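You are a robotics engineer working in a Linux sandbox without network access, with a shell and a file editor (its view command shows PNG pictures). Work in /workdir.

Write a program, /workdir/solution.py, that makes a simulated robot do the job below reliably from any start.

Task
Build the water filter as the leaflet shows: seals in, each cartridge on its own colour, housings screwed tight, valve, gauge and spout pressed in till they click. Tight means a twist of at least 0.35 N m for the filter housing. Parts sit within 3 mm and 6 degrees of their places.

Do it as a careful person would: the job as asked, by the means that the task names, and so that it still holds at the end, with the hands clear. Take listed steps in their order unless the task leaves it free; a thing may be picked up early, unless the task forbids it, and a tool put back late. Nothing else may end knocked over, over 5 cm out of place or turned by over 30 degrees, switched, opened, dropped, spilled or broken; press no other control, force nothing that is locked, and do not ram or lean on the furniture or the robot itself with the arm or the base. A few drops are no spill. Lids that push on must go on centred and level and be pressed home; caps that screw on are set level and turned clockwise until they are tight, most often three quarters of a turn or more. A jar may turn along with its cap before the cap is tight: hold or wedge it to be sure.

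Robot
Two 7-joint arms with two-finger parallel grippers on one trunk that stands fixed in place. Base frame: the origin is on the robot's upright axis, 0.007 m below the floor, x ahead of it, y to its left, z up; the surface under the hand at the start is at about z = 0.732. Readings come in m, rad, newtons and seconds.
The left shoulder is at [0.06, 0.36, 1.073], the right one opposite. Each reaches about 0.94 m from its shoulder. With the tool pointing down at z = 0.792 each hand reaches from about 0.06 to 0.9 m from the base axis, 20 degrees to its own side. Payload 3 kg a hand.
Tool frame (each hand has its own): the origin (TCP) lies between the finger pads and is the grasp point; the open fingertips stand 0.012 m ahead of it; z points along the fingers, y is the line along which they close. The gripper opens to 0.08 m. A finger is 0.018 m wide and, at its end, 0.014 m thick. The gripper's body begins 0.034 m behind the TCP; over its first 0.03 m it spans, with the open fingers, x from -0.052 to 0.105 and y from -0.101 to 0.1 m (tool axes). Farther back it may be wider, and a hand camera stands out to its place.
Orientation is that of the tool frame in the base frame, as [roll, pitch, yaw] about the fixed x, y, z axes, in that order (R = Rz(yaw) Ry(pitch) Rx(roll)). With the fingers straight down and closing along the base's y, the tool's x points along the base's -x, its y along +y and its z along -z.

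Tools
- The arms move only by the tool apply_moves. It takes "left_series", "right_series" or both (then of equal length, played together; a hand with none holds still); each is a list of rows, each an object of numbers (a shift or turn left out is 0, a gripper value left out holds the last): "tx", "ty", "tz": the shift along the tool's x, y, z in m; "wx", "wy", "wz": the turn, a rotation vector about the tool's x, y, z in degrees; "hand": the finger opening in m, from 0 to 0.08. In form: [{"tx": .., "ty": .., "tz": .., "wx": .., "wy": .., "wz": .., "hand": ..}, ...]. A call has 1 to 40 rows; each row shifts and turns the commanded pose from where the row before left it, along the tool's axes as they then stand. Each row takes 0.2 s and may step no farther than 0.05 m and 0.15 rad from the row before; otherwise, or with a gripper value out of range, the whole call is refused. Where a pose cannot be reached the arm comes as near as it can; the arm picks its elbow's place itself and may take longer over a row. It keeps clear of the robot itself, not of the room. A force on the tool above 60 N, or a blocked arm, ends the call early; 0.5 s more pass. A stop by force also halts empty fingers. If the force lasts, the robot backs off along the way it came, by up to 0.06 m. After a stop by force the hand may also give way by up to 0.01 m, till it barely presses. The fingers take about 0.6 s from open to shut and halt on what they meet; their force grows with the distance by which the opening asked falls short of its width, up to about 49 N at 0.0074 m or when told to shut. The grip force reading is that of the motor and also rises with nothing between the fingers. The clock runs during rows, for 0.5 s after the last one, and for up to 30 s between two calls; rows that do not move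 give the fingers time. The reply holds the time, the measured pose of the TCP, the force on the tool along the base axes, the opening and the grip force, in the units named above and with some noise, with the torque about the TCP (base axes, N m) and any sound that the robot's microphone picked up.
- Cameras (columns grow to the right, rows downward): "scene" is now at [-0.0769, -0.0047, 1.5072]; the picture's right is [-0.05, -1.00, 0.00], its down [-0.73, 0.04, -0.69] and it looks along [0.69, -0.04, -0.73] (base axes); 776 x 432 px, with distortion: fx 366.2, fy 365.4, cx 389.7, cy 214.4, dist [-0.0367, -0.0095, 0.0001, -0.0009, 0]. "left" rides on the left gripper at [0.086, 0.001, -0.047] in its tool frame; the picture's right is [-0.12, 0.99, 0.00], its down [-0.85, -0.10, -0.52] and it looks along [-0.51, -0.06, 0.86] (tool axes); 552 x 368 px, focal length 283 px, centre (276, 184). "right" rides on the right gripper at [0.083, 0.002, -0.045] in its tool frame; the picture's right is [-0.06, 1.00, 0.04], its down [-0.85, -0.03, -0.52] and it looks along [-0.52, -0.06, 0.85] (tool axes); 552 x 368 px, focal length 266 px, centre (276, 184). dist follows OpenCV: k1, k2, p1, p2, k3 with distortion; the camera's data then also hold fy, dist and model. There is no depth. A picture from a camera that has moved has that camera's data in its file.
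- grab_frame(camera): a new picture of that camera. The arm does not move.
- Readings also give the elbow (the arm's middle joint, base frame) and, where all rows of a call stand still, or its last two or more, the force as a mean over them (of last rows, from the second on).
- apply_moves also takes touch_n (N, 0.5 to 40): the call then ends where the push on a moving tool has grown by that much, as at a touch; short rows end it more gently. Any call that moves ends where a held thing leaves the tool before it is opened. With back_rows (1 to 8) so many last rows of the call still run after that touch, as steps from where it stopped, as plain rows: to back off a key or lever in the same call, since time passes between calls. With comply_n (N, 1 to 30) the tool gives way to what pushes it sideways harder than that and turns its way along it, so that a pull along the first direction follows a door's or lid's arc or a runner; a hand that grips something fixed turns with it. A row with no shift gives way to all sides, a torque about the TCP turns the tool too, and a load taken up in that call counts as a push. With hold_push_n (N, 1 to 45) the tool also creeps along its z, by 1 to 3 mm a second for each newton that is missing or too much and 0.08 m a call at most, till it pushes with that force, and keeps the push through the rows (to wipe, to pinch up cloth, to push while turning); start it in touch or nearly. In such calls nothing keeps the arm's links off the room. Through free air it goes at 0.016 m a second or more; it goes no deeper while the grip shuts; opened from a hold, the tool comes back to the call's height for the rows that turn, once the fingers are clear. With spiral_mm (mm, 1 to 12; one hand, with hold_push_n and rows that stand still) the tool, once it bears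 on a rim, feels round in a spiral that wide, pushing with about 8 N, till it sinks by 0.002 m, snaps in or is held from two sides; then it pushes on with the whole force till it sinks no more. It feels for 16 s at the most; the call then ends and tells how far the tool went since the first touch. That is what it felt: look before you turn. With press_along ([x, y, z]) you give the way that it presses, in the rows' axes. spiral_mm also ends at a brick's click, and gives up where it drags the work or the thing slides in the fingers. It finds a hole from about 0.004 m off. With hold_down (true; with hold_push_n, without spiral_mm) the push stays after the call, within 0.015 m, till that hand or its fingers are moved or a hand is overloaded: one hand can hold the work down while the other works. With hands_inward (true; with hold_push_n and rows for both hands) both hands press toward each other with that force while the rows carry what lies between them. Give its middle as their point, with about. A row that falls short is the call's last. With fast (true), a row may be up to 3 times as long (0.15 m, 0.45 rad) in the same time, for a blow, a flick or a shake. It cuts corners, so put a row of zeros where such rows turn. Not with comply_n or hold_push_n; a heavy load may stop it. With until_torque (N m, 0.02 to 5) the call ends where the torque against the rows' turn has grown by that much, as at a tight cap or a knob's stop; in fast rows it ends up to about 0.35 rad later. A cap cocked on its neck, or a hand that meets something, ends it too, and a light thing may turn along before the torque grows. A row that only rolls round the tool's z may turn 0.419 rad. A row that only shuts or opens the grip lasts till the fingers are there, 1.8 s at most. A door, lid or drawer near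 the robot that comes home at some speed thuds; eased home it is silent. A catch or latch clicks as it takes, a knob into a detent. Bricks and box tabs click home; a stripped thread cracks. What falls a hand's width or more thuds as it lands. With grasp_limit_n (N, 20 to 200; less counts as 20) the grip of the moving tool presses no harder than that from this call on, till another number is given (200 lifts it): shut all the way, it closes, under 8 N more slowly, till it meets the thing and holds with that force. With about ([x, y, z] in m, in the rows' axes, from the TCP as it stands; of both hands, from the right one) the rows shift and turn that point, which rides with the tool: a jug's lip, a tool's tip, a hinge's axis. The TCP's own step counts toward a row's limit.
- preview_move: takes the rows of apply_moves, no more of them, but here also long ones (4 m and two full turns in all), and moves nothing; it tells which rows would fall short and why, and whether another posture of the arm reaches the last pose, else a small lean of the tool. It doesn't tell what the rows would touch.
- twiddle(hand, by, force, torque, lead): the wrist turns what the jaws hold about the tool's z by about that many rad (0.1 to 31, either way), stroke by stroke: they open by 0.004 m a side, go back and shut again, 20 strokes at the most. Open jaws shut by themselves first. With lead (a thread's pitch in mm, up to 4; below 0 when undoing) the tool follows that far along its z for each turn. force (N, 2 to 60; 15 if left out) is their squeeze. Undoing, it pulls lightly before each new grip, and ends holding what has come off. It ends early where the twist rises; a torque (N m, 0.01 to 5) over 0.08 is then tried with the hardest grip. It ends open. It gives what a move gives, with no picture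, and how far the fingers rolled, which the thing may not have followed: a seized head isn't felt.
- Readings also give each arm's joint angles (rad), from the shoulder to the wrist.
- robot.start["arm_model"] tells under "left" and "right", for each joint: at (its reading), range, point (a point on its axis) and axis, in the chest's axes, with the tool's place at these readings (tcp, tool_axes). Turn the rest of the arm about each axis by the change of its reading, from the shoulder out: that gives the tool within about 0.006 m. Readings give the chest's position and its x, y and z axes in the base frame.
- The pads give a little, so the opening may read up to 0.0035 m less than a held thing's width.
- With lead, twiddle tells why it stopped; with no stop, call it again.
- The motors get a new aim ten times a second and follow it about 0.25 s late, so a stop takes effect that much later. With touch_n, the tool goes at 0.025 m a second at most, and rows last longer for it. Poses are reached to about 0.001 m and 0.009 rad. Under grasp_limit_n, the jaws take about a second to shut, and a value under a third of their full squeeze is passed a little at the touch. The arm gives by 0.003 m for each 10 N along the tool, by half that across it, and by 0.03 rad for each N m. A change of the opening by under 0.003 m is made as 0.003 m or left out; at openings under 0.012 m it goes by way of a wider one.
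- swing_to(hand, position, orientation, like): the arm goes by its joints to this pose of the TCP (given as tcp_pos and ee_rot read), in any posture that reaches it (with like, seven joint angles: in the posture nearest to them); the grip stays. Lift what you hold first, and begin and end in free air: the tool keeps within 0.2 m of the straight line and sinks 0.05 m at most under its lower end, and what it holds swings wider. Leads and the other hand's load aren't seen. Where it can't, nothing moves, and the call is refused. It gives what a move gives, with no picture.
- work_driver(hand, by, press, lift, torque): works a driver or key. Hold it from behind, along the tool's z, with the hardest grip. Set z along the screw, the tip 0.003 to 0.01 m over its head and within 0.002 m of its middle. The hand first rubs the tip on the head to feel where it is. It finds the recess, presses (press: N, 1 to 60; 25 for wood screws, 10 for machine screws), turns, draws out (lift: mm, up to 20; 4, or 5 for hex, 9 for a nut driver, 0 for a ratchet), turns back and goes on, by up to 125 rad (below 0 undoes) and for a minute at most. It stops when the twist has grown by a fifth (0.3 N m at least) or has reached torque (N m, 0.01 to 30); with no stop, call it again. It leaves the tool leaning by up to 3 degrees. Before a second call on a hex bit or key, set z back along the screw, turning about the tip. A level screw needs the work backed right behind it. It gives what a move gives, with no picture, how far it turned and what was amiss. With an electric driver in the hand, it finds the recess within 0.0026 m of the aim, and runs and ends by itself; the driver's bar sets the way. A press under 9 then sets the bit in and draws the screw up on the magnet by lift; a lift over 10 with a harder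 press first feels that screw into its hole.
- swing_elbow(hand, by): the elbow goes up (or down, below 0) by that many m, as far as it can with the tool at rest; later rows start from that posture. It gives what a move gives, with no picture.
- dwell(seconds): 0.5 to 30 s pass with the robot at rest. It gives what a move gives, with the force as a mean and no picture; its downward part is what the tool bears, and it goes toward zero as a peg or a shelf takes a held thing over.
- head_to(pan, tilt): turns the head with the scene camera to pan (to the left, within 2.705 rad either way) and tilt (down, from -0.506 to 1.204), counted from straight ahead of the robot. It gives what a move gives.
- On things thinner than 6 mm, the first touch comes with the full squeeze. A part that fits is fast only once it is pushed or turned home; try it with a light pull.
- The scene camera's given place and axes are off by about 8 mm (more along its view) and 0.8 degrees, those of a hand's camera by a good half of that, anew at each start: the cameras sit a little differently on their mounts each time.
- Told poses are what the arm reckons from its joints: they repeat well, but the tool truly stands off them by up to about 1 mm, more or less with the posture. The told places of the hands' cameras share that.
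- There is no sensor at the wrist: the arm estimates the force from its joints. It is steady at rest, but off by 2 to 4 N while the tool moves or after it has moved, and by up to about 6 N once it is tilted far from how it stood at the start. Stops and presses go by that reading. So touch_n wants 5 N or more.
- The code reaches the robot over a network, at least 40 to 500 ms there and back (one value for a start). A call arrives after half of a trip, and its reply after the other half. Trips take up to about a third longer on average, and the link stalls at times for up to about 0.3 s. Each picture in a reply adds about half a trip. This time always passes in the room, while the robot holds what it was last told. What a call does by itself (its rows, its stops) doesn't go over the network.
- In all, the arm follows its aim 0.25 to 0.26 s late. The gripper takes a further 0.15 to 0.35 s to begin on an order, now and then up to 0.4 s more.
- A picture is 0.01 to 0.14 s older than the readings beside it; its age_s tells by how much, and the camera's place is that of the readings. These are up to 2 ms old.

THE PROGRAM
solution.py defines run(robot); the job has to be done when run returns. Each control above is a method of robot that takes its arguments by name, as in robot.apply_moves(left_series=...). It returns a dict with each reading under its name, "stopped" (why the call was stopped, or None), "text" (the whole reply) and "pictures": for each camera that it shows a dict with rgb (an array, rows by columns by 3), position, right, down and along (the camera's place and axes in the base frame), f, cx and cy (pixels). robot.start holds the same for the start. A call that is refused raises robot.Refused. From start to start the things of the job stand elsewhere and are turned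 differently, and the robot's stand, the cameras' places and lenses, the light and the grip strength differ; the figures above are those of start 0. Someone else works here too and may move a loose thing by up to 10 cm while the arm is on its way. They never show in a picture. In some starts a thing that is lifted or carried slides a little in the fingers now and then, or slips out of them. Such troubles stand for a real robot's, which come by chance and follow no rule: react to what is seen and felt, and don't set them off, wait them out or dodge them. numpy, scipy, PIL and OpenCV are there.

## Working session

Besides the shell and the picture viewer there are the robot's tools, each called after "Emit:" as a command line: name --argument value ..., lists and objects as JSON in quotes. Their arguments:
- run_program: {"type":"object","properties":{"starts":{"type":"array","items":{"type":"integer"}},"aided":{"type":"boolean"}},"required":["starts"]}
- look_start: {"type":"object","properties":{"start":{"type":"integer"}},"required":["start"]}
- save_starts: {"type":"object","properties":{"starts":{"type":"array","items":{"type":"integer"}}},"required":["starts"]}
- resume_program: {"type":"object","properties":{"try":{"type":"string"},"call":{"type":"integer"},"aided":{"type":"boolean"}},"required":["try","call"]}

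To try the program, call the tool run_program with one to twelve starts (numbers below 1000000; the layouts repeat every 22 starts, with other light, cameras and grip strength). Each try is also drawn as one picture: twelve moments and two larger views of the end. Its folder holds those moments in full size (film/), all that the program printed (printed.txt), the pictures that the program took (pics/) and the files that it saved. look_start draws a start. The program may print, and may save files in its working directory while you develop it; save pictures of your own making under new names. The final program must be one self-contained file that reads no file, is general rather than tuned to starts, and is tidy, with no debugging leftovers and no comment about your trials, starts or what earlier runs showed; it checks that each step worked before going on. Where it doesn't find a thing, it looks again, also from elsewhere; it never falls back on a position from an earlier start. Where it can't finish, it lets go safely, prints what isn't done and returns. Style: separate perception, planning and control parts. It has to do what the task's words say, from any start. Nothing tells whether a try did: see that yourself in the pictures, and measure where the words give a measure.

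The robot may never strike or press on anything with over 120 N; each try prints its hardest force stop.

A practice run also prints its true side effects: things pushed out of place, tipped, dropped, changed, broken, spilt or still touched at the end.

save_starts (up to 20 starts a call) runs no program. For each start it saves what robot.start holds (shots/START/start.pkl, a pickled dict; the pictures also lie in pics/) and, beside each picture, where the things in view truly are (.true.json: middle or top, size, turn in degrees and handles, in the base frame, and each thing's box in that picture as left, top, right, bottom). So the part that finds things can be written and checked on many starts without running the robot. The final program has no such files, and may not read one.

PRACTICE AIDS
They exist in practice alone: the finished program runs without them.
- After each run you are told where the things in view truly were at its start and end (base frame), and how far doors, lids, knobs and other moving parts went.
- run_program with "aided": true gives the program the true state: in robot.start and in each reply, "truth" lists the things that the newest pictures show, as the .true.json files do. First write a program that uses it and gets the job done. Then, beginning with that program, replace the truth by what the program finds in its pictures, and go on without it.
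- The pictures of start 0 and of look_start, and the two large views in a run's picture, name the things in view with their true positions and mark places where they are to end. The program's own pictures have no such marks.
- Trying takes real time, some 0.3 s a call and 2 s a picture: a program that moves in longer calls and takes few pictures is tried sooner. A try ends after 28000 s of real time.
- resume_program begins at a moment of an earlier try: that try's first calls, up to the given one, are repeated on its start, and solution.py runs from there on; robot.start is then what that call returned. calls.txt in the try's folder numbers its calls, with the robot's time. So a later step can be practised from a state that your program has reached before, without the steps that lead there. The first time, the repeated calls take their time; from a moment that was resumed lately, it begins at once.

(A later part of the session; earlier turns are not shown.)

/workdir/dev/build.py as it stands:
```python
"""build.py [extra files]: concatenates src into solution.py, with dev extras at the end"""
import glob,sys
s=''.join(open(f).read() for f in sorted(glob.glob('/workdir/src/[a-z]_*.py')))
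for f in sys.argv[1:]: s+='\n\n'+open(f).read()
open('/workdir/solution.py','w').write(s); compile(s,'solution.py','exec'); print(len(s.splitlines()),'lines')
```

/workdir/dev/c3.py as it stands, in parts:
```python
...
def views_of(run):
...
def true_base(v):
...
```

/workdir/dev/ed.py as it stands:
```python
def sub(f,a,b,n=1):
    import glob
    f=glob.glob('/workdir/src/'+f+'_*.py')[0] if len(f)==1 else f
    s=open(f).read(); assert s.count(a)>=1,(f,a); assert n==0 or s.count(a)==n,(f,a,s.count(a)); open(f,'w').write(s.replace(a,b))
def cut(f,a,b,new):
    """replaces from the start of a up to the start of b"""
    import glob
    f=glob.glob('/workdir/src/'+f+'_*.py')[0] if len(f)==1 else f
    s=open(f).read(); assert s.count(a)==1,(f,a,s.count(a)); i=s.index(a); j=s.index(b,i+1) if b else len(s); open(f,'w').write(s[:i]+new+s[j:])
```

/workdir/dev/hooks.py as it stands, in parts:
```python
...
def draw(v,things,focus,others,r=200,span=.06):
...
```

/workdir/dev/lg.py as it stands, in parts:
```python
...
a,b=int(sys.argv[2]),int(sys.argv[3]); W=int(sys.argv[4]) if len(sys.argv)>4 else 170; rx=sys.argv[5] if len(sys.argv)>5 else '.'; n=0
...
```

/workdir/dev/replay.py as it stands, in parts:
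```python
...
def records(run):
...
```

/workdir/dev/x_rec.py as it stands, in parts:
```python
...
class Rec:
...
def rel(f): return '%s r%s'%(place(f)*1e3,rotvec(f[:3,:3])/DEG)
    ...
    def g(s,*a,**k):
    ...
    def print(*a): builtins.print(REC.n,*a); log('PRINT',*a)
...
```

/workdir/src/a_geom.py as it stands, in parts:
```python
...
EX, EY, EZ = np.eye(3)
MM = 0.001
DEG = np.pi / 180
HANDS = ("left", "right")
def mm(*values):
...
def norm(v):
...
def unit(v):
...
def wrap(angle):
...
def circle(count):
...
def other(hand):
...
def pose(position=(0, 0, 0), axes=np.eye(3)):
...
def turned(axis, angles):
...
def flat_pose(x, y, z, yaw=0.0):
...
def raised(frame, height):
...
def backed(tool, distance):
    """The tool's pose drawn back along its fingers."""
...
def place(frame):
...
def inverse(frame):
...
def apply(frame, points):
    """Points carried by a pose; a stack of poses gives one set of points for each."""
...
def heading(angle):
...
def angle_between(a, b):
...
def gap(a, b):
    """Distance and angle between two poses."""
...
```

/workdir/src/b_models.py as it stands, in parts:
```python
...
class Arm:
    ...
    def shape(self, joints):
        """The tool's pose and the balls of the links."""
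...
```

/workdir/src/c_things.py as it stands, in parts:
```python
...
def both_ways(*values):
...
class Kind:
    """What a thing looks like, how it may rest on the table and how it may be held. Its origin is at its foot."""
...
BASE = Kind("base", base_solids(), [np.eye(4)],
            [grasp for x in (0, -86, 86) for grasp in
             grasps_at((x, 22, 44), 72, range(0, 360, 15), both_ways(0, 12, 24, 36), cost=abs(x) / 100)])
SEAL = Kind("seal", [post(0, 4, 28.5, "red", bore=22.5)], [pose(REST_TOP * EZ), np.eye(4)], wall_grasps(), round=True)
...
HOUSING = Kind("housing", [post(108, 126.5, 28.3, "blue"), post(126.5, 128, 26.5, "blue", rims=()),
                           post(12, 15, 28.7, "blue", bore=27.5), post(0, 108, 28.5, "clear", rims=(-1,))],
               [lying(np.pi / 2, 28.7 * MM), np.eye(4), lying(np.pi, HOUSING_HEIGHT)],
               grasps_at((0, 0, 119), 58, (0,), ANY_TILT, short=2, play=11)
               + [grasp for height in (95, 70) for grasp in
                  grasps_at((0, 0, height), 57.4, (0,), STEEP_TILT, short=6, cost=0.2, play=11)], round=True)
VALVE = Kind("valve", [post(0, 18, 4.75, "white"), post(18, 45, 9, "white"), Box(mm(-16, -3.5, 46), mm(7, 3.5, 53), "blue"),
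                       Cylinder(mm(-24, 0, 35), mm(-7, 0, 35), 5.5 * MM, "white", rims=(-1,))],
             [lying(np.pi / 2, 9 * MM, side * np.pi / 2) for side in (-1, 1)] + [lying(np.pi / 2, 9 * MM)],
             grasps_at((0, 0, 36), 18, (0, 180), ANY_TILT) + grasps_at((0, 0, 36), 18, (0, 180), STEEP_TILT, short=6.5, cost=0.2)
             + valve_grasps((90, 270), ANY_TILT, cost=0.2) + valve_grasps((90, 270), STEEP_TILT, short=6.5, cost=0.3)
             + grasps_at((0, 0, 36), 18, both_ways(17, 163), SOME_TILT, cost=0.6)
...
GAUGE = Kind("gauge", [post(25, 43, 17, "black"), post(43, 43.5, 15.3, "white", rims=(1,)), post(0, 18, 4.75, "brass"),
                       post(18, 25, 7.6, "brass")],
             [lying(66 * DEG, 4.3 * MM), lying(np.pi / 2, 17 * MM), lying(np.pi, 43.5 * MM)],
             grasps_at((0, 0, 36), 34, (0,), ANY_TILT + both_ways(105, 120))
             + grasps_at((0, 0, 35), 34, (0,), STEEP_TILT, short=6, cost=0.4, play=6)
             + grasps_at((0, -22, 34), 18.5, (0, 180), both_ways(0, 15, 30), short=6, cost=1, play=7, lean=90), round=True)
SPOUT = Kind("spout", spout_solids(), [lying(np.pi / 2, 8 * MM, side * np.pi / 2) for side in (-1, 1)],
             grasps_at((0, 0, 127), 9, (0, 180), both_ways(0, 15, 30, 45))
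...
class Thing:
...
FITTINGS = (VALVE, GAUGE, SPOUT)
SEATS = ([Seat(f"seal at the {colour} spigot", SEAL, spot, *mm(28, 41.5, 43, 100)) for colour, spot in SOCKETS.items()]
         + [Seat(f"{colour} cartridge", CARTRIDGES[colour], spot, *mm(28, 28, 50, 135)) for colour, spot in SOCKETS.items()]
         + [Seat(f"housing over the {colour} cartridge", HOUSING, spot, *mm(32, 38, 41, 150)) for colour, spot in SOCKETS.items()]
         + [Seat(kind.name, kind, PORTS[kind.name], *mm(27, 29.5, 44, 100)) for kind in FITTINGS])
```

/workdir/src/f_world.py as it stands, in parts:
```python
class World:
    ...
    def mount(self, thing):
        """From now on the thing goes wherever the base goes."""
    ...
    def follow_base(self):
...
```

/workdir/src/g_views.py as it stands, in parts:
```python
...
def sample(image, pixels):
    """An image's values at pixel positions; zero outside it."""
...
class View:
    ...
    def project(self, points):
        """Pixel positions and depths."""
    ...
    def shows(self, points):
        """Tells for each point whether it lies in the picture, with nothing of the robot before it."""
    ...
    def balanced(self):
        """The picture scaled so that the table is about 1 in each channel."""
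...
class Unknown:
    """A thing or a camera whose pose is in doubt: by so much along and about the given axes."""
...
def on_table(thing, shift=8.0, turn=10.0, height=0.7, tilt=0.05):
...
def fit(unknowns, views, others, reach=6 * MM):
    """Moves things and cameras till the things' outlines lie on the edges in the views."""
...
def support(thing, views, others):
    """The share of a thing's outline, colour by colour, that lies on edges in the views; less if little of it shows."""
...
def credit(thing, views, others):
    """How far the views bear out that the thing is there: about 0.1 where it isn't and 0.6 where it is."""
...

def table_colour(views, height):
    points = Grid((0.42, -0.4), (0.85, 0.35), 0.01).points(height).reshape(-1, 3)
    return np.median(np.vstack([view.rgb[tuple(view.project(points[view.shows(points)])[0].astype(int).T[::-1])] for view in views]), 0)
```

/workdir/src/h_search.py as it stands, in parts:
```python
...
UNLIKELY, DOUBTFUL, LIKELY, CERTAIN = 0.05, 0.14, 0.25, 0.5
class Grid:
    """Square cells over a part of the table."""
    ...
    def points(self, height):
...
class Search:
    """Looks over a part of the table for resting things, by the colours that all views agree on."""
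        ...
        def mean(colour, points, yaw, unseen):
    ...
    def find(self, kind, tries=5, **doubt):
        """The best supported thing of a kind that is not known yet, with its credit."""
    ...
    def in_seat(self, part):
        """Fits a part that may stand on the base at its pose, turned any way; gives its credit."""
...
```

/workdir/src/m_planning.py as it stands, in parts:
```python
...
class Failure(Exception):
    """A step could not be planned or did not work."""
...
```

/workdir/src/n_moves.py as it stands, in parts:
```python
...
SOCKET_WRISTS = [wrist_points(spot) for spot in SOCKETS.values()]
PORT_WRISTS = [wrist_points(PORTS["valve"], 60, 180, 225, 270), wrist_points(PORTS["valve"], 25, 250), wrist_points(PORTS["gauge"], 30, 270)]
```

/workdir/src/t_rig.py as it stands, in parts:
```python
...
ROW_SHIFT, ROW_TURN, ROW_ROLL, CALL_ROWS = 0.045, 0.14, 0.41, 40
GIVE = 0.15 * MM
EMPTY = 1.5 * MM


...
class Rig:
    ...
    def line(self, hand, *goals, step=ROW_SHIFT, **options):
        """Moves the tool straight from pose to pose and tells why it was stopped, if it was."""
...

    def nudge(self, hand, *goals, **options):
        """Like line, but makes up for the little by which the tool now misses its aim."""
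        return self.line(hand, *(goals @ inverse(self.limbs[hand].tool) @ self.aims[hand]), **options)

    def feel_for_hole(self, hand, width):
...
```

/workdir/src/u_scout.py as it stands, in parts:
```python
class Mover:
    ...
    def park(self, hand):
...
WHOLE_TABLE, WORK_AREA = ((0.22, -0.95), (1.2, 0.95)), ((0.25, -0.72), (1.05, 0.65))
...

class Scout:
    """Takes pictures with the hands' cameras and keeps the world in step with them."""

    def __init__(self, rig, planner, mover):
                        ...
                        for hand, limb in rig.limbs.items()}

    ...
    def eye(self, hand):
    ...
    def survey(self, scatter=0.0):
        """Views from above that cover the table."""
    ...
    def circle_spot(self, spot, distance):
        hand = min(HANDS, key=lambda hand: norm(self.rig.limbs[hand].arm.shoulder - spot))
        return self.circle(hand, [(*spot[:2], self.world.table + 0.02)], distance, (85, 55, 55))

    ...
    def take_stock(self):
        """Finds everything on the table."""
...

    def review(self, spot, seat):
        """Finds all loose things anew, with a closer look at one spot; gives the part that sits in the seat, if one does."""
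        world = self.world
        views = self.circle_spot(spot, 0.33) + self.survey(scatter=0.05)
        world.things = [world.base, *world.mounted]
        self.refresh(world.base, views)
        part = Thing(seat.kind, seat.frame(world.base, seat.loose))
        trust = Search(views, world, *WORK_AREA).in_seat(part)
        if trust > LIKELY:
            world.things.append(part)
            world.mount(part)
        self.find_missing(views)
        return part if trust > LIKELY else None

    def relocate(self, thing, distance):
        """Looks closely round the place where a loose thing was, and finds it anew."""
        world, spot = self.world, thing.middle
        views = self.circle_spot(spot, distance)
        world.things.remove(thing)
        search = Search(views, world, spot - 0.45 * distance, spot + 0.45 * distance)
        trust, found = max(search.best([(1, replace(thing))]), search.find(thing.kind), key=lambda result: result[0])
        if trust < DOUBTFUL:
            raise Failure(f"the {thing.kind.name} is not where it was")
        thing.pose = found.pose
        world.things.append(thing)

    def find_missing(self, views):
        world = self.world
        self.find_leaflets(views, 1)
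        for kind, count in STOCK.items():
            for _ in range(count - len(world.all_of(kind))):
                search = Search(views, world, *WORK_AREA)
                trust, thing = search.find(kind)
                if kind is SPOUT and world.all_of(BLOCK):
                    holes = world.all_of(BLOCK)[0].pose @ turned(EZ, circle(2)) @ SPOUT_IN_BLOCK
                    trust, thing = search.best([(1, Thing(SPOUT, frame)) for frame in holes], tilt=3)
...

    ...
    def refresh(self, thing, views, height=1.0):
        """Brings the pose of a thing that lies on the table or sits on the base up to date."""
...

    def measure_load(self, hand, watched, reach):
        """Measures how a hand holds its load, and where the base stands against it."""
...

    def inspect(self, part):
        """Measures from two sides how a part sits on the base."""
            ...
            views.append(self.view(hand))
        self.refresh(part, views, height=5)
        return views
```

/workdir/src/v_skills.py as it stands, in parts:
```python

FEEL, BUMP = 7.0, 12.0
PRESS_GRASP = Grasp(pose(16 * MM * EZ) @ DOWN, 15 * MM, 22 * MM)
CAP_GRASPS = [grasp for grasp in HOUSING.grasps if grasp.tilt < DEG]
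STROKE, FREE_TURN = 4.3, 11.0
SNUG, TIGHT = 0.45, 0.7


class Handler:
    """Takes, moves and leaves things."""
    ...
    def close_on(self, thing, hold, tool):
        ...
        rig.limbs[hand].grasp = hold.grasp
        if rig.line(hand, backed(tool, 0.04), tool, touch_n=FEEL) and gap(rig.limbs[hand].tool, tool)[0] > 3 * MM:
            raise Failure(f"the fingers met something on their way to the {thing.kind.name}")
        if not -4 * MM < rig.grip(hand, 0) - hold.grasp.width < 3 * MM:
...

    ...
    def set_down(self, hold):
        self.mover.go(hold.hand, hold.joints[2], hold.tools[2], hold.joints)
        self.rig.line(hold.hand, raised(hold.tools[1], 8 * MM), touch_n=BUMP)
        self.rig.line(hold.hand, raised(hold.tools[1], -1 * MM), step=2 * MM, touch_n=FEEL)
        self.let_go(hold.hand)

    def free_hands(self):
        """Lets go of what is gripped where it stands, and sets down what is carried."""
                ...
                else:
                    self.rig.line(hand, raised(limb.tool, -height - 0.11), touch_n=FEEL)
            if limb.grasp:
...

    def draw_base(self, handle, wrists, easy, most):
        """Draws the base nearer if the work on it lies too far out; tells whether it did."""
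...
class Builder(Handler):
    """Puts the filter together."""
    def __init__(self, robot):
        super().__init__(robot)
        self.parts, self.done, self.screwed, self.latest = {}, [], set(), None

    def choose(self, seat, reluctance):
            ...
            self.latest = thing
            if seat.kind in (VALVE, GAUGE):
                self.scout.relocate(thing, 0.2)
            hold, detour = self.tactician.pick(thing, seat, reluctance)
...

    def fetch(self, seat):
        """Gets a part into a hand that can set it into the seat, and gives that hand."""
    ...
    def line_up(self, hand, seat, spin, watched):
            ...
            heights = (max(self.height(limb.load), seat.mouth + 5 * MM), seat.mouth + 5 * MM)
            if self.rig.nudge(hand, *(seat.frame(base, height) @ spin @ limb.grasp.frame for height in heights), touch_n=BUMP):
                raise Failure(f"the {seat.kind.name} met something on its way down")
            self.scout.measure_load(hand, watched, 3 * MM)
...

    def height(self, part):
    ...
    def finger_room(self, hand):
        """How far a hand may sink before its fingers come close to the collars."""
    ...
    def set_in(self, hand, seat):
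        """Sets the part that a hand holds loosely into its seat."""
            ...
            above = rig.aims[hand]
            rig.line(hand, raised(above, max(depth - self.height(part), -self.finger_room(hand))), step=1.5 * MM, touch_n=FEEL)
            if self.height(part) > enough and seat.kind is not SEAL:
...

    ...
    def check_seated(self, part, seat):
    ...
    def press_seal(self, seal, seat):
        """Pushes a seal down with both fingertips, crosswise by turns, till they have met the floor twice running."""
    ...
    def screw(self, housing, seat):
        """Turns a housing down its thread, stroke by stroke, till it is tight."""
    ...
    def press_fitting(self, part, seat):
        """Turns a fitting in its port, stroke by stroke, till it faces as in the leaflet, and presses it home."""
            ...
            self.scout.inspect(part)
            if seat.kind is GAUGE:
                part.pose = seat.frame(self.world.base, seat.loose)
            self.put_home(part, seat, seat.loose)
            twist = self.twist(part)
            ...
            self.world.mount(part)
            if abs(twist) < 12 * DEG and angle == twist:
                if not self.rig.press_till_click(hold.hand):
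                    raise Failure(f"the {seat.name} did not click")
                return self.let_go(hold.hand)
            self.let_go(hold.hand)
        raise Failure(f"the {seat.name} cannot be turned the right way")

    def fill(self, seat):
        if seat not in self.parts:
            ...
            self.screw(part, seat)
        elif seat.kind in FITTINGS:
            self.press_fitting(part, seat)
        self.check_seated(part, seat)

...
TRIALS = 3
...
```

View /workdir/dev/a.png

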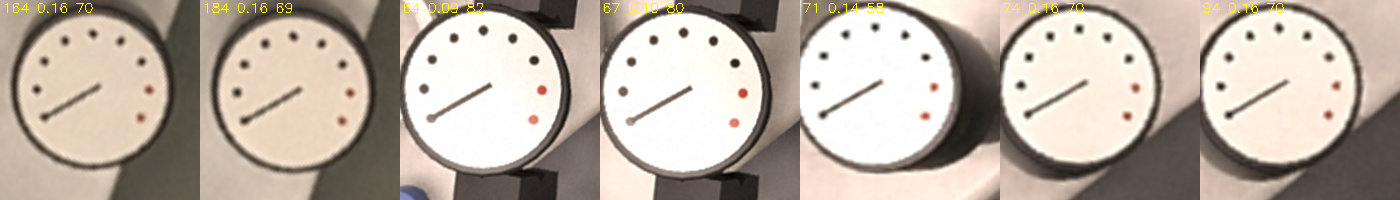

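```bash
cd /workdir/dev && python - <<'E'
from ed import *
sub('c','''SPOUT = Kind("spout"''','''DIAL_MARKS = mm(0, 0, 43.5) + MM * np.vstack([np.arange(2, 11)[:, None] * heading(210 * DEG),
                                              11.8 * heading(np.arange(-30, 211, 30) * DEG)])
SPOUT = Kind("spout"''')
sub('g','''def table_colour(''','''def dial_turn(gauge, views):
    """By how much a gauge's needle and scale are turned from where its pose has them; None if they do not show clearly."""
    angles, scores = wrap(circle(360)), np.zeros(360)
    shifts = Grid(mm(-1.5, -1.5), mm(1.6, 1.6), 0.3 * MM).points(0).reshape(-1, 1, 1, 3)
    marks = apply(gauge.pose, apply(turned(EZ, angles), DIAL_MARKS) + shifts)
    for view in views:
        if view.shows(marks[0, ::30]).all() and angle_between(place(view.pose) - gauge.middle, gauge.pose[:3, 2]) < 55 * DEG:
            green = sample(view.balanced[..., 1], view.project(marks)[0].reshape(len(shifts), -1, 2))
            green = green.reshape(marks.shape[:-1]).mean(-1).min(0)
            scores += 1 - green / np.median(green)
    best = scores.argmax()
    rival = scores[np.abs(wrap(angles - angles[best])) > 15 * DEG].max()
    return angles[best] if scores[best] > 1.15 * rival + 0.01 else None


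def table_colour(''')
sub('t','''    def nudge(self, hand, *goals, **options):
        """Like line, but makes up for the little by which the tool now misses its aim."""
        return self.line(hand, *(goals @ inverse(self.limbs[hand].tool) @ self.aims[hand]), **options)
''','''    def feel(self, hand, goal, force=FEEL, step=ROW_SHIFT):
        """Moves the tool straight to a pose or till it touches something. A touch counts once it comes twice at one place."""
        for _ in range(5):
            before = self.limbs[hand].tool
            if not self.line(hand, goal, step=step, touch_n=force):
                return False
            if gap(before, self.limbs[hand].tool)[0] < 1.5 * MM:
                break
        return True

    def aim_for(self, hand, goal):
        """The aim that brings the tool to a nearby pose, given the little by which it now misses its aim."""
        return goal @ inverse(self.limbs[hand].tool) @ self.aims[hand]
''')
sub('t','GIVE = 0.15 * MM\n','GIVE = 0.15 * MM\nFEEL, BUMP = 8.0, 12.0\n')
sub('v','FEEL, BUMP = 7.0, 12.0\n','')
sub('v','''        if rig.line(hand, backed(tool, 0.04), tool, touch_n=FEEL) and gap(rig.limbs[hand].tool, tool)[0] > 3 * MM:
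''','''        if rig.line(hand, backed(tool, 0.04), tool, touch_n=FEEL):
            rig.feel(hand, tool)
        if gap(rig.limbs[hand].tool, tool)[0] > 4 * MM:
''')
sub('v','''        self.rig.line(hold.hand, raised(hold.tools[1], 8 * MM), touch_n=BUMP)
        self.rig.line(hold.hand, raised(hold.tools[1], -1 * MM), step=2 * MM, touch_n=FEEL)
''','''        self.rig.feel(hold.hand, raised(hold.tools[1], 8 * MM), BUMP)
        self.rig.feel(hold.hand, raised(hold.tools[1], -1 * MM), step=2 * MM)
''')
sub('v','self.rig.line(hand, raised(limb.tool, -height - 0.11), touch_n=FEEL)','self.rig.feel(hand, raised(limb.tool, -height - 0.11))')
sub('v','''            if self.rig.nudge(hand, *(seat.frame(base, height) @ spin @ limb.grasp.frame for height in heights), touch_n=BUMP):
''','''            aims = [self.rig.aim_for(hand, seat.frame(base, height) @ spin @ limb.grasp.frame) for height in heights]
            if self.rig.line(hand, *aims, touch_n=BUMP) and self.rig.feel(hand, aims[1], BUMP):
''')
sub('v','rig.line(hand, raised(above, max(depth - self.height(part), -self.finger_room(hand))), step=1.5 * MM, touch_n=FEEL)','rig.feel(hand, raised(above, max(depth - self.height(part), -self.finger_room(hand))), step=1.5 * MM)')
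sub('v','''            if seat.kind is GAUGE:
                part.pose = seat.frame(self.world.base, seat.loose)
''','')
sub('v','if abs(twist) < 12 * DEG and angle == twist:','if abs(twist) < 8 * DEG and angle == twist:')
cut('u','        self.refresh(part, views, height=5)',None,'''        self.refresh(part, views, height=5)
        if part.kind is GAUGE:
            turn = dial_turn(part, views)
            if turn is None:
                raise Failure("the gauge's needle is not to be seen")
            part.pose = part.pose @ turned(EZ, turn)
            self.world.mount(part)
''')
# relocate / review
cut('u','    def review(self','    def find_missing','''    def review(self, spot, seat):
        """Finds everything anew, with a closer look at one spot; gives the part that sits in the seat, if one does."""
        world = self.world
        views = self.circle_spot(spot, 0.33) + self.survey(scatter=0.05)
        base, world.things = world.base, []
        self.find_again(base, views, 0.2)
        world.things = [base, *world.mounted]
        world.follow_base()
        self.refresh(base, views)
        part = Thing(seat.kind, seat.frame(base, seat.loose))
        trust = Search(views, world, *WORK_AREA).in_seat(part)
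        if trust > LIKELY:
            world.things.append(part)
            world.mount(part)
        self.find_missing(views)
        return part if trust > LIKELY else None

    def find_again(self, thing, views, reach):
        """Looks round the place where a thing was and moves it to where it is; tells whether it was found."""
        search = Search(views, self.world, thing.middle - reach, thing.middle + reach)
        trust, found = search.best([(1, replace(thing))], tilt=3 * thing.kind.wobble)
        trust, found = max((1.2 * trust, found), search.find(thing.kind), key=lambda result: result[0])
        if trust > DOUBTFUL:
            thing.pose = found.pose
        return trust > DOUBTFUL

    def relocate(self, thing):
        """Finds a small loose thing anew from close by."""
        views = self.circle_spot(thing.middle, 0.18 + thing.kind.reach)
        self.world.things.remove(thing)
        if not self.find_again(thing, views, 0.11):
            raise Failure(f"the {thing.kind.name} is not where it was")
        self.world.things.append(thing)

''')
sub('u','[(*spot[:2], self.world.table + 0.02)]','[np.minimum(spot, (9, 9, self.world.table + 0.07))]')
sub('v','''            if seat.kind in (VALVE, GAUGE):
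                self.scout.relocate(thing, 0.2)''','''            if seat.kind in FITTINGS:
                self.scout.relocate(thing)''')
cut('u','    def measure_load','    def inspect','''    def measure_load(self, hand, watched):
        """Measures how a hand holds its load, which may have slid, and where the base stands against it."""
        limb, world = self.rig.limbs[hand], self.world
        views = [self.view(camera) for camera in [other(hand)] * watched + [hand]]
        load, found = limb.load, []
        for slide, frame in zip(SLIDES, limb.tool @ SLIDES @ inverse(limb.grasp.frame)):
            load.pose = frame
            fit([in_hand(limb)], views, world.things, 5 * MM)
            found.append((credit(load, views, world.things) * (0.85 if found else 1), load.pose))
        trust, load.pose = max(found, key=lambda result: result[0])
        if trust < UNLIKELY:
            raise Failure(f"the {load.kind.name} is not to be seen in the fingers")
        unknowns = [in_hand(limb), on_table(world.base, 5, 3, 1.5, 0.3)]
        if watched:
            views[0].camera = replace(views[0].camera)
            unknowns.append(Unknown(views[0].camera, 0.8, 0.1))
        self.refresh(world.base, views)
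        fit(unknowns, views, world.things, 3 * MM)
        world.follow_base()
        limb.grasp = replace(limb.grasp, frame=inverse(load.pose) @ limb.tool)
        return views

''')
sub('u','for slide, frame in zip(SLIDES, limb.tool @ SLIDES @ inverse(limb.grasp.frame)):','for frame in limb.tool @ SLIDES @ inverse(limb.grasp.frame):')
sub('u','''

class Scout:''','''SLIDES = np.array([np.eye(4), *pose(9 * MM * np.array([EX, -EX, EZ, -EZ, 2 * EZ])), *turned(EY, np.array(both_ways(12, 24)) * DEG)])


def in_hand(limb):
    return Unknown(limb.load, (5, 1, 5), (3, 8, 3), limb.tool)


class Scout:''')
for r in ('8','3','6'): sub('v','measure_load(hand, watched, %s * MM)'%r,'measure_load(hand, watched)')
cut('v','    def fill(self, seat):',None,'''    def make_reachable(self, seat):
        """Draws the base nearer where the work lies too far out: by a collar at first, later by the middle housing."""
        if seat is SEATS[0]:
            self.draw_base(self.world.base, SOCKET_WRISTS, 0.77, 0.795)
        elif seat.kind is VALVE:
            self.loosened |= self.draw_base(self.parts[HANDLE], PORT_WRISTS, 0.73, 0.78)
            if self.loosened:
                self.screw(self.parts[HANDLE], HANDLE)
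                self.loosened = False

    def fill(self, seat):
        if seat not in self.parts:
            self.make_reachable(seat)
            self.set_in(self.fetch(seat), seat)
        part = self.parts[seat]
        if seat.kind is SEAL:
            self.press_seal(part, seat)
        elif seat.kind is HOUSING:
            self.screw(part, seat)
        elif seat.kind in FITTINGS and seat not in self.clicked:
            self.press_fitting(part, seat)
        self.check_seated(part, seat)

    def recover(self, seat):
        self.free_hands()
        self.world.mounted.pop(self.parts.pop(seat, None), None)
        part = self.scout.review((self.latest or self.world.base).middle, seat)
        if part:
            self.parts[seat] = part

    def attempt(self, seat):
        for trial in range(TRIALS):
            try:
                if trial:
                    self.recover(seat)
                return self.fill(seat)
            except Failure as failure:
                print(f"{seat.name}: {failure}")
        raise Failure(f"the {seat.name} could not be fitted")

    def build(self):
        self.scout.take_stock()
        for seat in SEATS:
            self.attempt(seat)
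            self.done.append(seat)

    def withdraw(self):
        self.free_hands()
        for hand in HANDS * 2:
            self.mover.park(hand)


def run(robot):
    builder = Builder(robot)
    for step in (builder.build, builder.withdraw):
        try:
            step()
        except Failure as failure:
            print(f"Stopped: {failure}.")
    undone = [seat.name for seat in SEATS if seat not in builder.done]
    print(f"Not done: {', '.join(undone)}." if undone else "The water filter is built.")
''')
sub('v','''        self.parts, self.done, self.screwed, self.latest = {}, [], set(), None
''','''        self.parts, self.done, self.screwed, self.clicked = {}, [], set(), set()
        self.latest, self.loosened = None, False
''')
sub('v','''                    raise Failure(f"the {seat.name} did not click")
''','''                    raise Failure(f"the {seat.name} did not click")
                self.clicked.add(seat)
''')
sub('v','SNUG, TIGHT = 0.45, 0.7\n','SNUG, TIGHT = 0.45, 0.7\nHANDLE = next(seat for seat in SEATS if seat.kind is HOUSING)\nTRIALS = 5\n')
E
cd ..; python dev/build.py dev/x_rec.py; cat > dev/c6.py <<'E'
exec(open('/workdir/dev/c3.py').read())
for run in A:
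    sc,V=views_of(run)
    for i,v in V.items():
        t=[t for t in v.truth if 'gauge' in t['name'] and t['tilt']<5]
        if not t: continue
        t=t[0]; g=Thing(GAUGE,flat_pose(*t['centre'][:2],t['foot_top_z'][0],t['yaw']*DEG)); d=place(v.pose)-g.middle
        if norm(d)>.3: continue
        fit([on_table(g,8,.1,8,1)],[v],[g],8*MM); r=dial_turn(g,[v]); print(run,i,'%.2f %.0f'%(norm(d),np.arcsin(unit(d)[2])/DEG),r and round(r/DEG))
E
python dev/c6.py 031_start0 031_start4 | tr '\n' ';'
```

```text
2423 lines
031_start0 152 0.26 7 None;031_start0 153 0.10 7 None;031_start0 155 0.27 18 None;031_start0 156 0.10 7 None;031_start0 161 0.14 26 None;031_start0 164 0.18 72 0.0;031_start0 168 0.14 26 None;031_start0 181 0.14 26 None;031_start0 184 0.18 72 0.0;031_start0 199 0.30 34 None;031_start4 63 0.26 7 None;031_start4 64 0.12 84 -1;031_start4 66 0.27 18 None;031_start4 67 0.12 82 -1;031_start4 71 0.16 63 -1;031_start4 74 0.18 73 -1;031_start4 78 0.15 33 None;031_start4 91 0.15 34 None;031_start4 94 0.18 72 0.0;031_start4 107 0.27 39 0.0;031_start4 111 0.27 39 -1;031_start4 114 0.27 39 -1;031_start4 117 0.27 39 -1;031_start4 120 0.27 39 0.0;
```

Emit:
run_program --starts '[22,23,24]' --aided true

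```text
start 22: the program ran to its end; ended at 181 s after 88 calls; force stops 0; side effects: filter seal2 is still touched; picture: runs/032_start22/film.png
truly, at the start (base frame, m): filter base middle [0.551, 0.109, 0.757], turned 156.0 degrees; red seal middle [0.815, 0.125, 0.748], turned 16.0 degrees; white sediment cartridge middle [0.809, 0.287, 0.782], turned -25.0 degrees; red seal middle [0.828, 0.041, 0.748], turned -172.0 degrees; black carbon cartridge middle [0.565, 0.253, 0.782], turned -127.0 degrees; red seal middle [0.839, -0.046, 0.748], turned 169.0 degrees; orange mineral cartridge middle [0.701, 0.247, 0.782], turned 111.0 degrees; filter housing middle [0.576, -0.221, 0.761], turned -19.0 degrees; filter housing middle [0.695, -0.127, 0.761], turned 43.0 degrees; filter housing middle [0.781, -0.416, 0.761], turned 54.0 degrees; inlet valve middle [0.68, -0.311, 0.74], turned -131.0 degrees; pressure gauge middle [0.496, -0.075, 0.745], turned 140.0 degrees; swan neck spout middle [0.788, -0.295, 0.815], turned -107.0 degrees; fittings block middle [0.729, -0.245, 0.743], turned -107.0 degrees; cardamom cup middle [0.647, 0.375, 0.749], turned 15.0 degrees; chilli cup middle [0.771, 0.37, 0.749], turned -45.0 degrees
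truly, at the end (base frame, m): filter base middle [0.551, 0.107, 0.757], turned 156.0 degrees; red seal middle [0.542, 0.087, 0.762], turned -66.0 degrees; white sediment cartridge middle [0.809, 0.287, 0.782], turned -25.0 degrees; red seal middle [0.826, 0.041, 0.748], turned -172.0 degrees; black carbon cartridge middle [0.565, 0.253, 0.782], turned -127.0 degrees; red seal middle [0.836, -0.047, 0.884], turned 179.0 degrees; orange mineral cartridge middle [0.701, 0.247, 0.782], turned 111.0 degrees; filter housing middle [0.576, -0.221, 0.761], turned -19.0 degrees; filter housing middle [0.695, -0.127, 0.761], turned 43.0 degrees; inlet valve middle [0.68, -0.311, 0.74], turned -131.0 degrees; pressure gauge middle [0.496, -0.075, 0.745], turned 140.0 degrees; swan neck spout middle [0.788, -0.295, 0.815], turned -107.0 degrees; seal rest middle [0.826, 0.043, 0.739], turned -84.0 degrees; fittings block middle [0.729, -0.245, 0.743], turned -107.0 degrees; leaflet middle [1.021, 0.126, 0.865], turned -93.0 degrees
78 seal at the white spigot: swing_to was refused: it found no way there; nothing moved
80 seal at the white spigot: swing_to was refused: it found no way there; nothing moved
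82 seal at the white spigot: swing_to was refused: it found no way there; nothing moved
84 seal at the white spigot: swing_to was refused: it found no way there; nothing moved
86 seal at the white spigot: swing_to was refused: it found no way there; nothing moved
86 Stopped: the seal at the white spigot could not be fitted.
88 Stopped: swing_to was refused: it found no way there; nothing moved.
88 Not done: seal at the white spigot, seal at the orange spigot, black cartridge, white cartridge, orange cartridge, housing over the black cartridge, housing over the white cartridge, housing over the orange cartridge, valve, gauge, spout.
88 real 186 cpu 40

start 23: the program ran to its end; ended at 626 s after 271 calls; force stops 0; side effects: none; picture: runs/032_start23/film.png
truly, at the start (base frame, m): filter base middle [0.54, 0.081, 0.742], turned 6.0 degrees; red seal middle [0.793, 0.174, 0.733], turned -174.0 degrees; white sediment cartridge middle [0.666, 0.291, 0.767], turned 157.0 degrees; red seal middle [0.78, 0.096, 0.733], turned 172.0 degrees; black carbon cartridge middle [0.724, 0.341, 0.767], turned -125.0 degrees; red seal middle [0.77, 0.002, 0.733], turned 179.0 degrees; orange mineral cartridge middle [0.735, -0.067, 0.767], turned 159.0 degrees; filter housing middle [0.479, -0.106, 0.745], turned 98.0 degrees; filter housing middle [0.44, -0.195, 0.745], turned 81.0 degrees; filter housing middle [0.433, 0.264, 0.781], turned -160.0 degrees; inlet valve middle [0.606, -0.247, 0.724], turned 100.0 degrees; pressure gauge middle [0.846, -0.183, 0.729], turned 101.0 degrees; swan neck spout middle [0.744, -0.263, 0.799], turned -109.0 degrees; fittings block middle [0.687, -0.211, 0.728], turned -109.0 degrees; cardamom cup middle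 [0.594, 0.433, 0.734], turned -30.0 degrees; chilli cup middle [0.716, 0.429, 0.734], turned -30.0 degrees
truly, at the end (base frame, m): filter base middle [0.538, 0.079, 0.742], turned 7.0 degrees; red seal middle [0.537, 0.101, 0.751], turned 92.0 degrees; white sediment cartridge middle [0.666, 0.291, 0.767], turned 157.0 degrees; red seal middle [0.779, 0.097, 0.733], turned 173.0 degrees; black carbon cartridge middle [0.724, 0.341, 0.767], turned -125.0 degrees; red seal middle [0.536, 0.101, 0.747], turned 92.0 degrees; orange mineral cartridge middle [0.735, -0.067, 0.767], turned 159.0 degrees; filter housing middle [0.479, -0.106, 0.745], turned 98.0 degrees; filter housing middle [0.44, -0.195, 0.745], turned 81.0 degrees; filter housing middle [0.433, 0.264, 0.781], turned -160.0 degrees; inlet valve middle [0.606, -0.247, 0.724], turned 100.0 degrees; pressure gauge middle [0.846, -0.183, 0.729], turned 101.0 degrees; swan neck spout middle [0.744, -0.263, 0.799], turned -109.0 degrees
79 seal at the black spigot: the seal does not go down
141 seal at the black spigot: the seal does not go down
183 seal at the black spigot: the seal does not go down
226 seal at the black spigot: the seal does not go down
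269 seal at the black spigot: the seal does not go down
269 Stopped: the seal at the black spigot could not be fitted.
271 Not done: seal at the black spigot, seal at the white spigot, seal at the orange spigot, black cartridge, white cartridge, orange cartridge, housing over the black cartridge, housing over the white cartridge, housing over the orange cartridge, valve, gauge, spout.
271 real 624 cpu 135

start 24: the program ran to its end; ended at 1256 s after 664 calls; force stops 0; side effects: none; picture: runs/032_start24/film.png
truly, at the start (base frame, m): filter base middle [0.569, 0.208, 0.759], turned -119.0 degrees; red seal middle [0.791, 0.283, 0.75], turned 154.0 degrees; white sediment cartridge middle [0.55, 0.43, 0.784], turned -177.0 degrees; red seal middle [0.766, 0.195, 0.75], turned -4.0 degrees; black carbon cartridge middle [0.724, 0.386, 0.784], turned -147.0 degrees; red seal middle [0.747, 0.113, 0.75], turned -21.0 degrees; orange mineral cartridge middle [0.809, 0.368, 0.784], turned -50.0 degrees; filter housing middle [0.48, 0.008, 0.762], turned -79.0 degrees; filter housing middle [0.544, -0.178, 0.762], turned 3.0 degrees; filter housing middle [0.758, -0.184, 0.762], turned 58.0 degrees; inlet valve middle [0.749, -0.062, 0.744], turned 59.0 degrees; pressure gauge middle [0.753, 0.016, 0.747], turned 33.0 degrees; swan neck spout middle [0.825, -0.148, 0.817], turned -97.0 degrees; fittings block middle [0.759, -0.109, 0.745], turned -97.0 degrees; cardamom cup middle [0.636, 0.513, 0.751], turned 12.0 degrees; chilli cup middle [0.743, 0.469, 0.751], turned 9.0 degrees
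truly, at the end (base frame, m): filter base middle [0.565, 0.202, 0.759], turned -120.0 degrees; red seal middle [0.541, 0.117, 0.764], turned 53.0 degrees; white sediment cartridge middle [0.627, 0.265, 0.812], turned 153.0 degrees; red seal middle [0.585, 0.191, 0.764], turned -100.0 degrees; black carbon cartridge middle [0.584, 0.191, 0.812], turned -161.0 degrees; orange mineral cartridge middle [0.542, 0.116, 0.812], turned -86.0 degrees; filter housing middle [0.584, 0.191, 0.83], turned -148.0 degrees; filter housing middle [0.627, 0.265, 0.83], turned -50.0 degrees; filter housing middle [0.541, 0.117, 0.83], turned -165.0 degrees; inlet valve middle [0.589, 0.33, 0.789], turned -120.0 degrees; pressure gauge middle [0.549, 0.261, 0.784], turned -120.0 degrees; swan neck spout middle [0.456, 0.1, 0.84], turned -120.0 degrees
165 white cartridge: the white cartridge is not to be seen in the fingers
664 The water filter is built.
664 real 1407 cpu 147
```

```bash
cd /workdir && python dev/lg.py 032_start22 70 80 250; echo; python dev/lg.py 032_start23 42 80 250 'rows|grip|load|refresh|stroke|PRINT'; python dev/lg.py 032_start23 80 300 200 'in_seat|found seal'; python dev/lg.py 032_start24 155 167 250
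```

```text
70 pic left
70 refresh base moved [.22 -.04 .09] 0.0deg sup 0.73 like 0.62 TE [.85 .21 -.09] yaw 156.0 tilt 0
70 refresh seal moved [.87 .43 -1.2] 0.2deg sup 0.77 like 0.84 [-.38 21.3 26.7] r[.12 -.14 .09] TE [.22 -.18 .53] yaw -66.0 tilt 0
70 ===== seal at the white spigot
70 pick ['right tilt 24 w6 cost 1.6', None]
71 r grip 16 p[534.7 -67.7 902.2] F[1.2 -1.0 .80] T[ 0.12 0.16 -0.2 ] w16.3
72 r swing p[822.1 -76.7 815.9] F[.20 -.40 .50] T[ 0. 0.23 -0.19] w16.3 q[ 0.35 1.01 0. 1.31 -0.1 0.41 -2.97]
73 pic right
73 refresh seal moved [.29 .14 -.86] 0.0deg sup 0.88 like 0.98 TE [.79 -.66 1.3] yaw 169.0 tilt 0
74 r rows2 {8.0} p[845.7 -70.4 760.9] F[-.10 -.30 1.8] T[-0.05 0.16 -0.26] w16.3
75 r grip 0 p[846.0 -70.6 761.8] F[1.4 -.70 4.9] T[-0.03 0.28 -0.29] w3.7
76 r rows5 p[845.9 -70.2 829.6] F[-.40 -.80 -1.2] T[ 0.09 0.16 -0.17] w3.6
77 l swing p[300.2 500.3 1173.3] F[2.1 -1.1 .40] T[-0.04 0.07 0.02] w21.4 q[-0.08 -0.96 -0.3 2.56 -0.25 1.53 0.96]
78 REFUSED swing_to it found no way there; nothing moved
78 PRINT seal at the white spigot: swing_to was refused: it found no way there; nothing moved
79 r rows4 p[845.4 -70.1 897.4] F[.80 -1.0 -.80] T[-0.04 0.03 -0.05] w3.6
80 REFUSED swing_to it found no way there; nothing moved
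80 PRINT seal at the white spigot: swing_to was refused: it found no way there; nothing moved

42 refresh seal moved [-1.5 -.59 .54] 0.0deg sup 0.72 like 0.86 TE [.29 -.26 4.0] yaw 179.0 tilt 0
43 l rows2 {8.0} p[756.3 22.8 742.4] F[-2.5 -.40 3.7] T[ 0.09 -0.18 0.14] w16.3
44 l grip 0 p[756.3 22.6 742.4] F[-2.3 -.40 5.0] T[ 0.18 -0.17 0.12] w6.0
45 l rows5 p[755.6 23.7 809.4] F[-.80 -.20 -.90] T[ 0.07 0. -0.11] w6.0
50 refresh base moved [-.01 .71 .43] 0.1deg sup 0.74 like 0.75 TE [.28 -.76 1.9] yaw 6.0 tilt 0
50 load slid [-1.2 .46 .65] r[-1.3 1.1 -.17] in base [1.2 21.5 98.8] r[1.6 .44 -59.8] sup [.52 .59 .80 .71] d [.24 .11] TE [.36 .31 2.0] yaw 93.0 tilt 0 | base 5 -0.32 2.64] yaw 6.0 tilt 0
51 l rows3 {12.0} p[556.9 119.4 777.0] F[-1.2 -.10 -.10] T[ 0.04 -0.09 0.06] w6.0
53 refresh base moved [-.07 .26 -.14] 0.0deg sup 0.71 like 0.70 TE [.43 -.57 2.8] yaw 6.0 tilt 0
53 load slid [.54 .25 -.83] r[-.51 .27 .05] in base [.28 23.1 49.0] r[.77 .12 -59.9] sup [.57 .60 .80 .73] d [.27 .11] TE [.72 -.36 2.2] yaw 93.0 tilt 2 | base 5 -0.44 2.89] yaw 6.0 tilt 0
54 l rows2 {12.0} p[557.2 117.8 775.5] F[-.70 .30 -.20] T[0.02 0.08 0.08] w6.0
56 refresh base moved [-.05 -.01 .07] 0.0deg sup 0.70 like 0.70 TE [.49 -.43 2.8] yaw 6.0 tilt 0
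56 load slid [.40 .14 1.9] r[1.7 -1.6 .03] in base [-.04 21.1 46.5] r[-2.1 -.72 -59.9] sup [.53 .60 .80 .72] d [.27 .11] TE [.89 -.49 2.6] yaw 93.0 tilt 2 | base 2 -0.4 2.85] yaw 6.0 tilt 0
57 l rows2 {12.0} p[556.1 118.5 777.0] F[.00 .00 .20] T[0.07 0.13 0.11] w6.0
59 refresh base moved [.21 .06 -.07] 0.0deg sup 0.70 like 0.67 TE [.31 -.46 2.9] yaw 6.0 tilt 0
59 load slid [.26 .09 -.40] r[-.24 .00 .02] in base [-.95 22.8 47.8] r[.06 .09 -60.0] sup [.56 .60 .80 .73] d [.27 .11] TE [.78 -.94 2.4] yaw 93.0 tilt 1 | base 3 -0.43 2.95] yaw 6.0 tilt 0
60 l rows2 {12.0} p[557.1 117.6 778.2] F[-.60 .30 -.50] T[-0.05 0.07 0.1 ] w6.0
62 refresh base moved [-.15 .01 .07] 0.0deg sup 0.70 like 0.70 TE [.47 -.44 2.9] yaw 6.0 tilt 0
62 load slid [-.01 .03 .05] r[.07 .03 -.01] in base [.01 21.7 48.8] r[.01 .17 -60.0] sup [.58 .60 .79 .72] d [.27 .11] TE [.89 -1.0 2.4] yaw 93.0 tilt 1 | base -0.4 2.92] yaw 6.0 tilt 0
63 l rows5 {8.0} p[557.2 117.7 771.3] F[-.80 -.10 -.30] T[ 0.07 -0.09 0.18] w6.0
64 l grip 12 p[557.6 118.4 771.5] F[2.0 2.0 .00] T[0.02 0.15 0.06] w11.7
65 l rows2 p[557.5 118.4 831.8] F[-2.3 -1.2 -.70] T[ 0.08 -0.23 0.03] w12.0
65 stroke 1.57 of 1.57 left tilt 0 w15 cost 0.0
66 l grip 22 p[557.6 118.4 831.5] F[-2.2 -1.2 -1.0] T[ 0.09 -0.19 0.04] w22.1
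68 refresh base moved [-1.3 -.77 .05] 0.3deg sup 0.73 like 0.77 TE [.80 -.63 2.9] yaw 7.0 tilt 0
69 l rows2 p[535.1 102.9 776.4] F[-1.9 .40 -.10] T[ 0.08 -0.18 0.06] w22.1
70 l rows8 {35.0} p[535.4 102.3 760.5] F[-6.6 5.7 20.3] T[-0.08 0.44 0.06] w22.1
71 l rows13 p[535.5 102.8 776.2] F[-1.0 -1.0 .90] T[ 0.12 -0.11 0.09] w22.1
72 l rows8 {35.0} p[535.8 102.2 760.4] F[-5.7 3.8 19.7] T[0.18 0.11 0.17] w22.3
73 l rows13 p[535.2 101.8 776.9] F[-.90 -1.6 .50] T[ 0.19 -0.02 -0.04] w22.1
74 l rows8 {35.0} p[535.8 102.7 760.5] F[-8.6 3.5 19.8] T[0.19 0.12 0.17] w22.1
75 l rows13 p[535.4 102.3 776.6] F[-1.2 -.50 -.80] T[ 0.05 -0.04 0.08] w22.1
76 l rows8 {35.0} p[535.3 102.3 760.5] F[-7.6 4.0 19.2] T[0.1 0.17 0.08] w21.7
77 l rows13 p[535.3 102.9 776.8] F[-.50 -.30 -1.2] T[ 0.06 -0.07 0.01] w22.1
78 l rows8 {35.0} p[535.5 102.4 760.5] F[-8.8 3.7 20.4] T[0.06 0.08 0.13] w22.1
79 l rows3 p[534.7 103.1 835.6] F[-1.1 -.90 -.60] T[ 0.18 -0.08 -0.06] w22.1
79 PRINT seal at the black spigot: the seal does not go down
107 in_seat 0.23
107 found seal 0.61 [792.5 173.0 730.7]
107 found seal 0.59 [779.7 95.5 730.6]
107 found seal 0.06 [713.1 435.9 731.4]
169 in_seat 0.39
169 found seal 0.52 [777.9 97.6 730.7]
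169 found seal 0.07 [720.8 430.7 731.4]
212 in_seat 0.43
212 found seal 0.54 [778.1 97.4 730.2]
212 found seal 0.13 [725.5 445.9 717.4]
255 in_seat 0.56
255 found seal 0.55 [777.6 98.2 730.5]
255 found seal 0.01 [806.8 131.2 731.4]
155 l rows2 {8.0} p[550.2 428.6 822.4] F[1.1 -.10 -.10] T[0.16 0.15 0.13] w63.0
156 l grip 0 p[550.1 428.5 822.4] F[1.2 -.10 -.10] T[0.15 0.15 0.13] w38.9
157 l rows5 p[549.9 428.5 892.0] F[1.3 -.50 -.20] T[ 0.18 0.25 -0.11] w38.9
158 l swing p[630.4 270.2 955.8] F[.40 1.5 -.20] T[-0.19 0.31 -0.07] w38.9 q[0.15 0.23 0.01 2.09 0. 0.83 0.95]
159 r swing p[684.9 92.5 923.0] F[-.60 -.70 .20] T[-0.19 -0.3 -0.18] w80.0 q[ 0. 0.98 0.63 1.37 0.87 0.94 -0.42]
160 r swing p[695.9 106.4 863.7] F[-.70 -1.0 -.80] T[-0.14 -0.28 -0.21] w80.0 q[ 0.2 1.14 0.49 1.03 0.43 1.07 -1.8 ]
161 pic right
162 pic left
162 refresh base moved [-.48 .20 -.02] 0.2deg sup 0.73 like 0.67 TE [-.59 -.01 .27] yaw -119.0 tilt 0
162 load slid [.73 .56 1.8] r[.32 -1.0 .00] in base [-87.4 23.0 133.2] r[1.1 -.94 165.0] sup [.27 .37 .70 .76] d [.28 .16] TE [.81 .91 -.04] yaw 158.0 tilt 0 | base 5 -0.01 0.24] yaw -119.0 tilt 0
163 l rows3 {12.0} p[630.8 270.7 877.7] F[1.3 .10 .10] T[ 0.04 0.14 -0.06] w38.8
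164 pic right
165 pic left
165 PRINT white cartridge: the white cartridge is not to be seen in the fingers
166 l rows5 p[631.1 271.1 973.3] F[1.4 -.60 -.80] T[ 0.13 0.14 -0.15] w38.8
167 l swing p[638.0 401.2 892.2] F[.40 .30 .50] T[-0.11 0.02 -0.18] w38.8 q[ 0.08 0.35 -0.15 2.1 0.1 0.71 0.95]
```

```bash
cd /workdir && python - <<'E'
import sys; sys.argv=['x']
exec(open('/workdir/dev/c3.py').read())
R=records('032_start22')
for i in (78,80): print(np.array(R[i-1][2]['right_joint angles']),np.array(R[i][1]['like']),np.array(R[i][1]['position']),np.array(R[i-1][2]['right_tcp_pos']))
print(R[0][2]['arm_model']['right']['range'])
E
python dev/lg.py 032_start23 0 42 250 'cams|found base';python dev/lg.py 032_start22 0 45 250 'cams';python dev/lg.py 032_start24 0 45 250 'cams'; export OMP_NUM_THREADS=1; cat > dev/c7.py <<'E'
exec(open('/workdir/dev/c3.py').read())
sc,V=views_of(A[0]); n=int(A[1])
views=[v for i,v in V.items() if i<=n]; tb=[true_base(v) for v in views if len(true_base(v))][0]
print([(v.hand[0],round(norm(place(v.pose)-place(tb)),2),round(np.arcsin(unit(place(v.pose)-place(tb))[2])/DEG)) for v in views[-6:]].__repr__().replace('np.float64',''))
for doubt,h in (((3,.3),12),((6,.6),12),((30,3),12),((6,.6),.05)):
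    base=Thing(BASE,tb)
    for c in sc.cameras.values(): c.pose=np.eye(4)
    U=[Unknown(c,*doubt) for c in sc.cameras.values()]
    for r in (15,6,3): fit([on_table(base,15,8,h,.1)]+U,views,[base],r*MM)
    print(doubt,[rel(c.pose) for c in sc.cameras.values()],(place(base.pose)-place(tb))*1e3,'%.3f'%support(base,views,[base]))
cv2.imwrite('/workdir/dev/a.png',np.vstack([np.hstack([draw(v,[base],base.middle,[base],r=230,span=.16) for v in vs]) for vs in (views[-6:-3],views[-3:])]))
E
python dev/c7.py 032_start23 39
```

```text
[ 0.33  1.08  0.03  1.14 -0.13  0.51 -2.96] [0.4  0.96 0.25 1.18 0.15 1.25 0.93] [0.63 0.08 0.85] [ 0.85 -0.07  0.83]
[ 0.32  0.95  0.05  1.19 -0.13  0.59 -2.96] [ 0.47  0.95 -0.07  1.32  0.64  0.76  1.63] [ 0.75 -0.01  0.82] [ 0.85 -0.07  0.9 ]
[[-2.86234, 2.86234], [-1.72788, 1.72788], [-2.86234, 2.86234], [0.10472, 3.03687], [-2.86234, 2.86234], [-0.57596, 3.12414], [-3.64774, 2.07694]]
25 found base 0.18 [530.8 79.3 757.1]
25 cams ['[-1.75 6.39 -5.72] r[-.24 -.15 -.39]', '[-1.3 -5.01 2.98] r[.71 .33 .35]'] table 0.7169 TE [.31 -.25 .82] yaw 6.0 tilt 0
39 cams ['[-1.49 5.36 -4.56] r[-.32 -.17 -.37]', '[ 0.99 -7.64 6.47] r[.43 .15 .59]'] table 0.7154 TE [.27 -.05 2.4] yaw 6.0 tilt 0
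29 cams ['[-4.48 1.03 -2.67] r[-.34 .21 .26]', '[-0. 3.73 2.6 ] r[-.10 .04 -.31]'] table 0.7350 TE [-.12 -.27 -2.3] yaw 156.0 tilt 0
43 cams ['[-4.86 0.69 -0.33] r[-.38 .27 .31]', '[-0.58 5.37 4.25] r[.15 .06 -.37]'] table 0.7326 TE [.24 -.12 .11] yaw 156.0 tilt 0
26 cams ['[ 1.56 -2.8 1.15] r[-.05 .27 .41]', '[-0.22 -1.95 0.69] r[.24 -.28 -.00]'] table 0.7339 TE [-.56 -.53 .87] yaw -119.0 tilt 0
40 cams ['[ 1.13 -4.37 1.06] r[-.28 .30 .38]', '[ 1.18 -2.38 -0.97] r[.21 -.37 -.01]'] table 0.7345 TE [-.23 -.74 .22] yaw -119.0 tilt 0
[('r', (0.24), 49), ('r', (0.27), 58), ('r', (0.27), 57), ('l', (0.27), 42), ('l', (0.27), 59), ('l', (0.26), 62)]
(3, 0.3) ['[-1.51  5.29 -4.45] r[-0.33 -0.17 -0.35]', '[ 0.93 -7.81  6.52] r[0.4  0.16 0.59]'] [-0.32  0.12 -1.69] 0.710
(6, 0.6) ['[-1.48  5.24 -4.45] r[-0.33 -0.17 -0.36]', '[ 0.9  -7.92  6.62] r[0.39 0.17 0.62]'] [-0.33  0.12 -1.73] 0.709
(30, 3) ['[-1.48  5.24 -4.46] r[-0.33 -0.17 -0.36]', '[ 0.9  -7.95  6.65] r[0.38 0.17 0.62]'] [-0.33  0.12 -1.73] 0.709
(6, 0.6) ['[-1.57  7.09 -5.75] r[-0.15 -0.17 -0.39]', '[ 2.31 -7.02  6.45] r[0.39 0.03 0.55]'] [-0.43  0.19 -0.05] 0.668Traceback (most recent call last):
  File "/workdir/dev/c7.py", line 11, in <module>
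    cv2.imwrite('/workdir/dev/a.png',np.vstack([np.hstack([draw(v,[base],base.middle,[base],r=230,span=.16) for v in vs]) for vs in (views[-6:-3],views[-3:])]))
                                                           ~~~~^^^^^^^^^^^^^^^^^^^^^^^^^^^^^^^^^^^^^^^^^^^^
  File "<string>", line 21, in draw
NameError: name 'REC' is not defined. Did you mean: 'Rec'?
```

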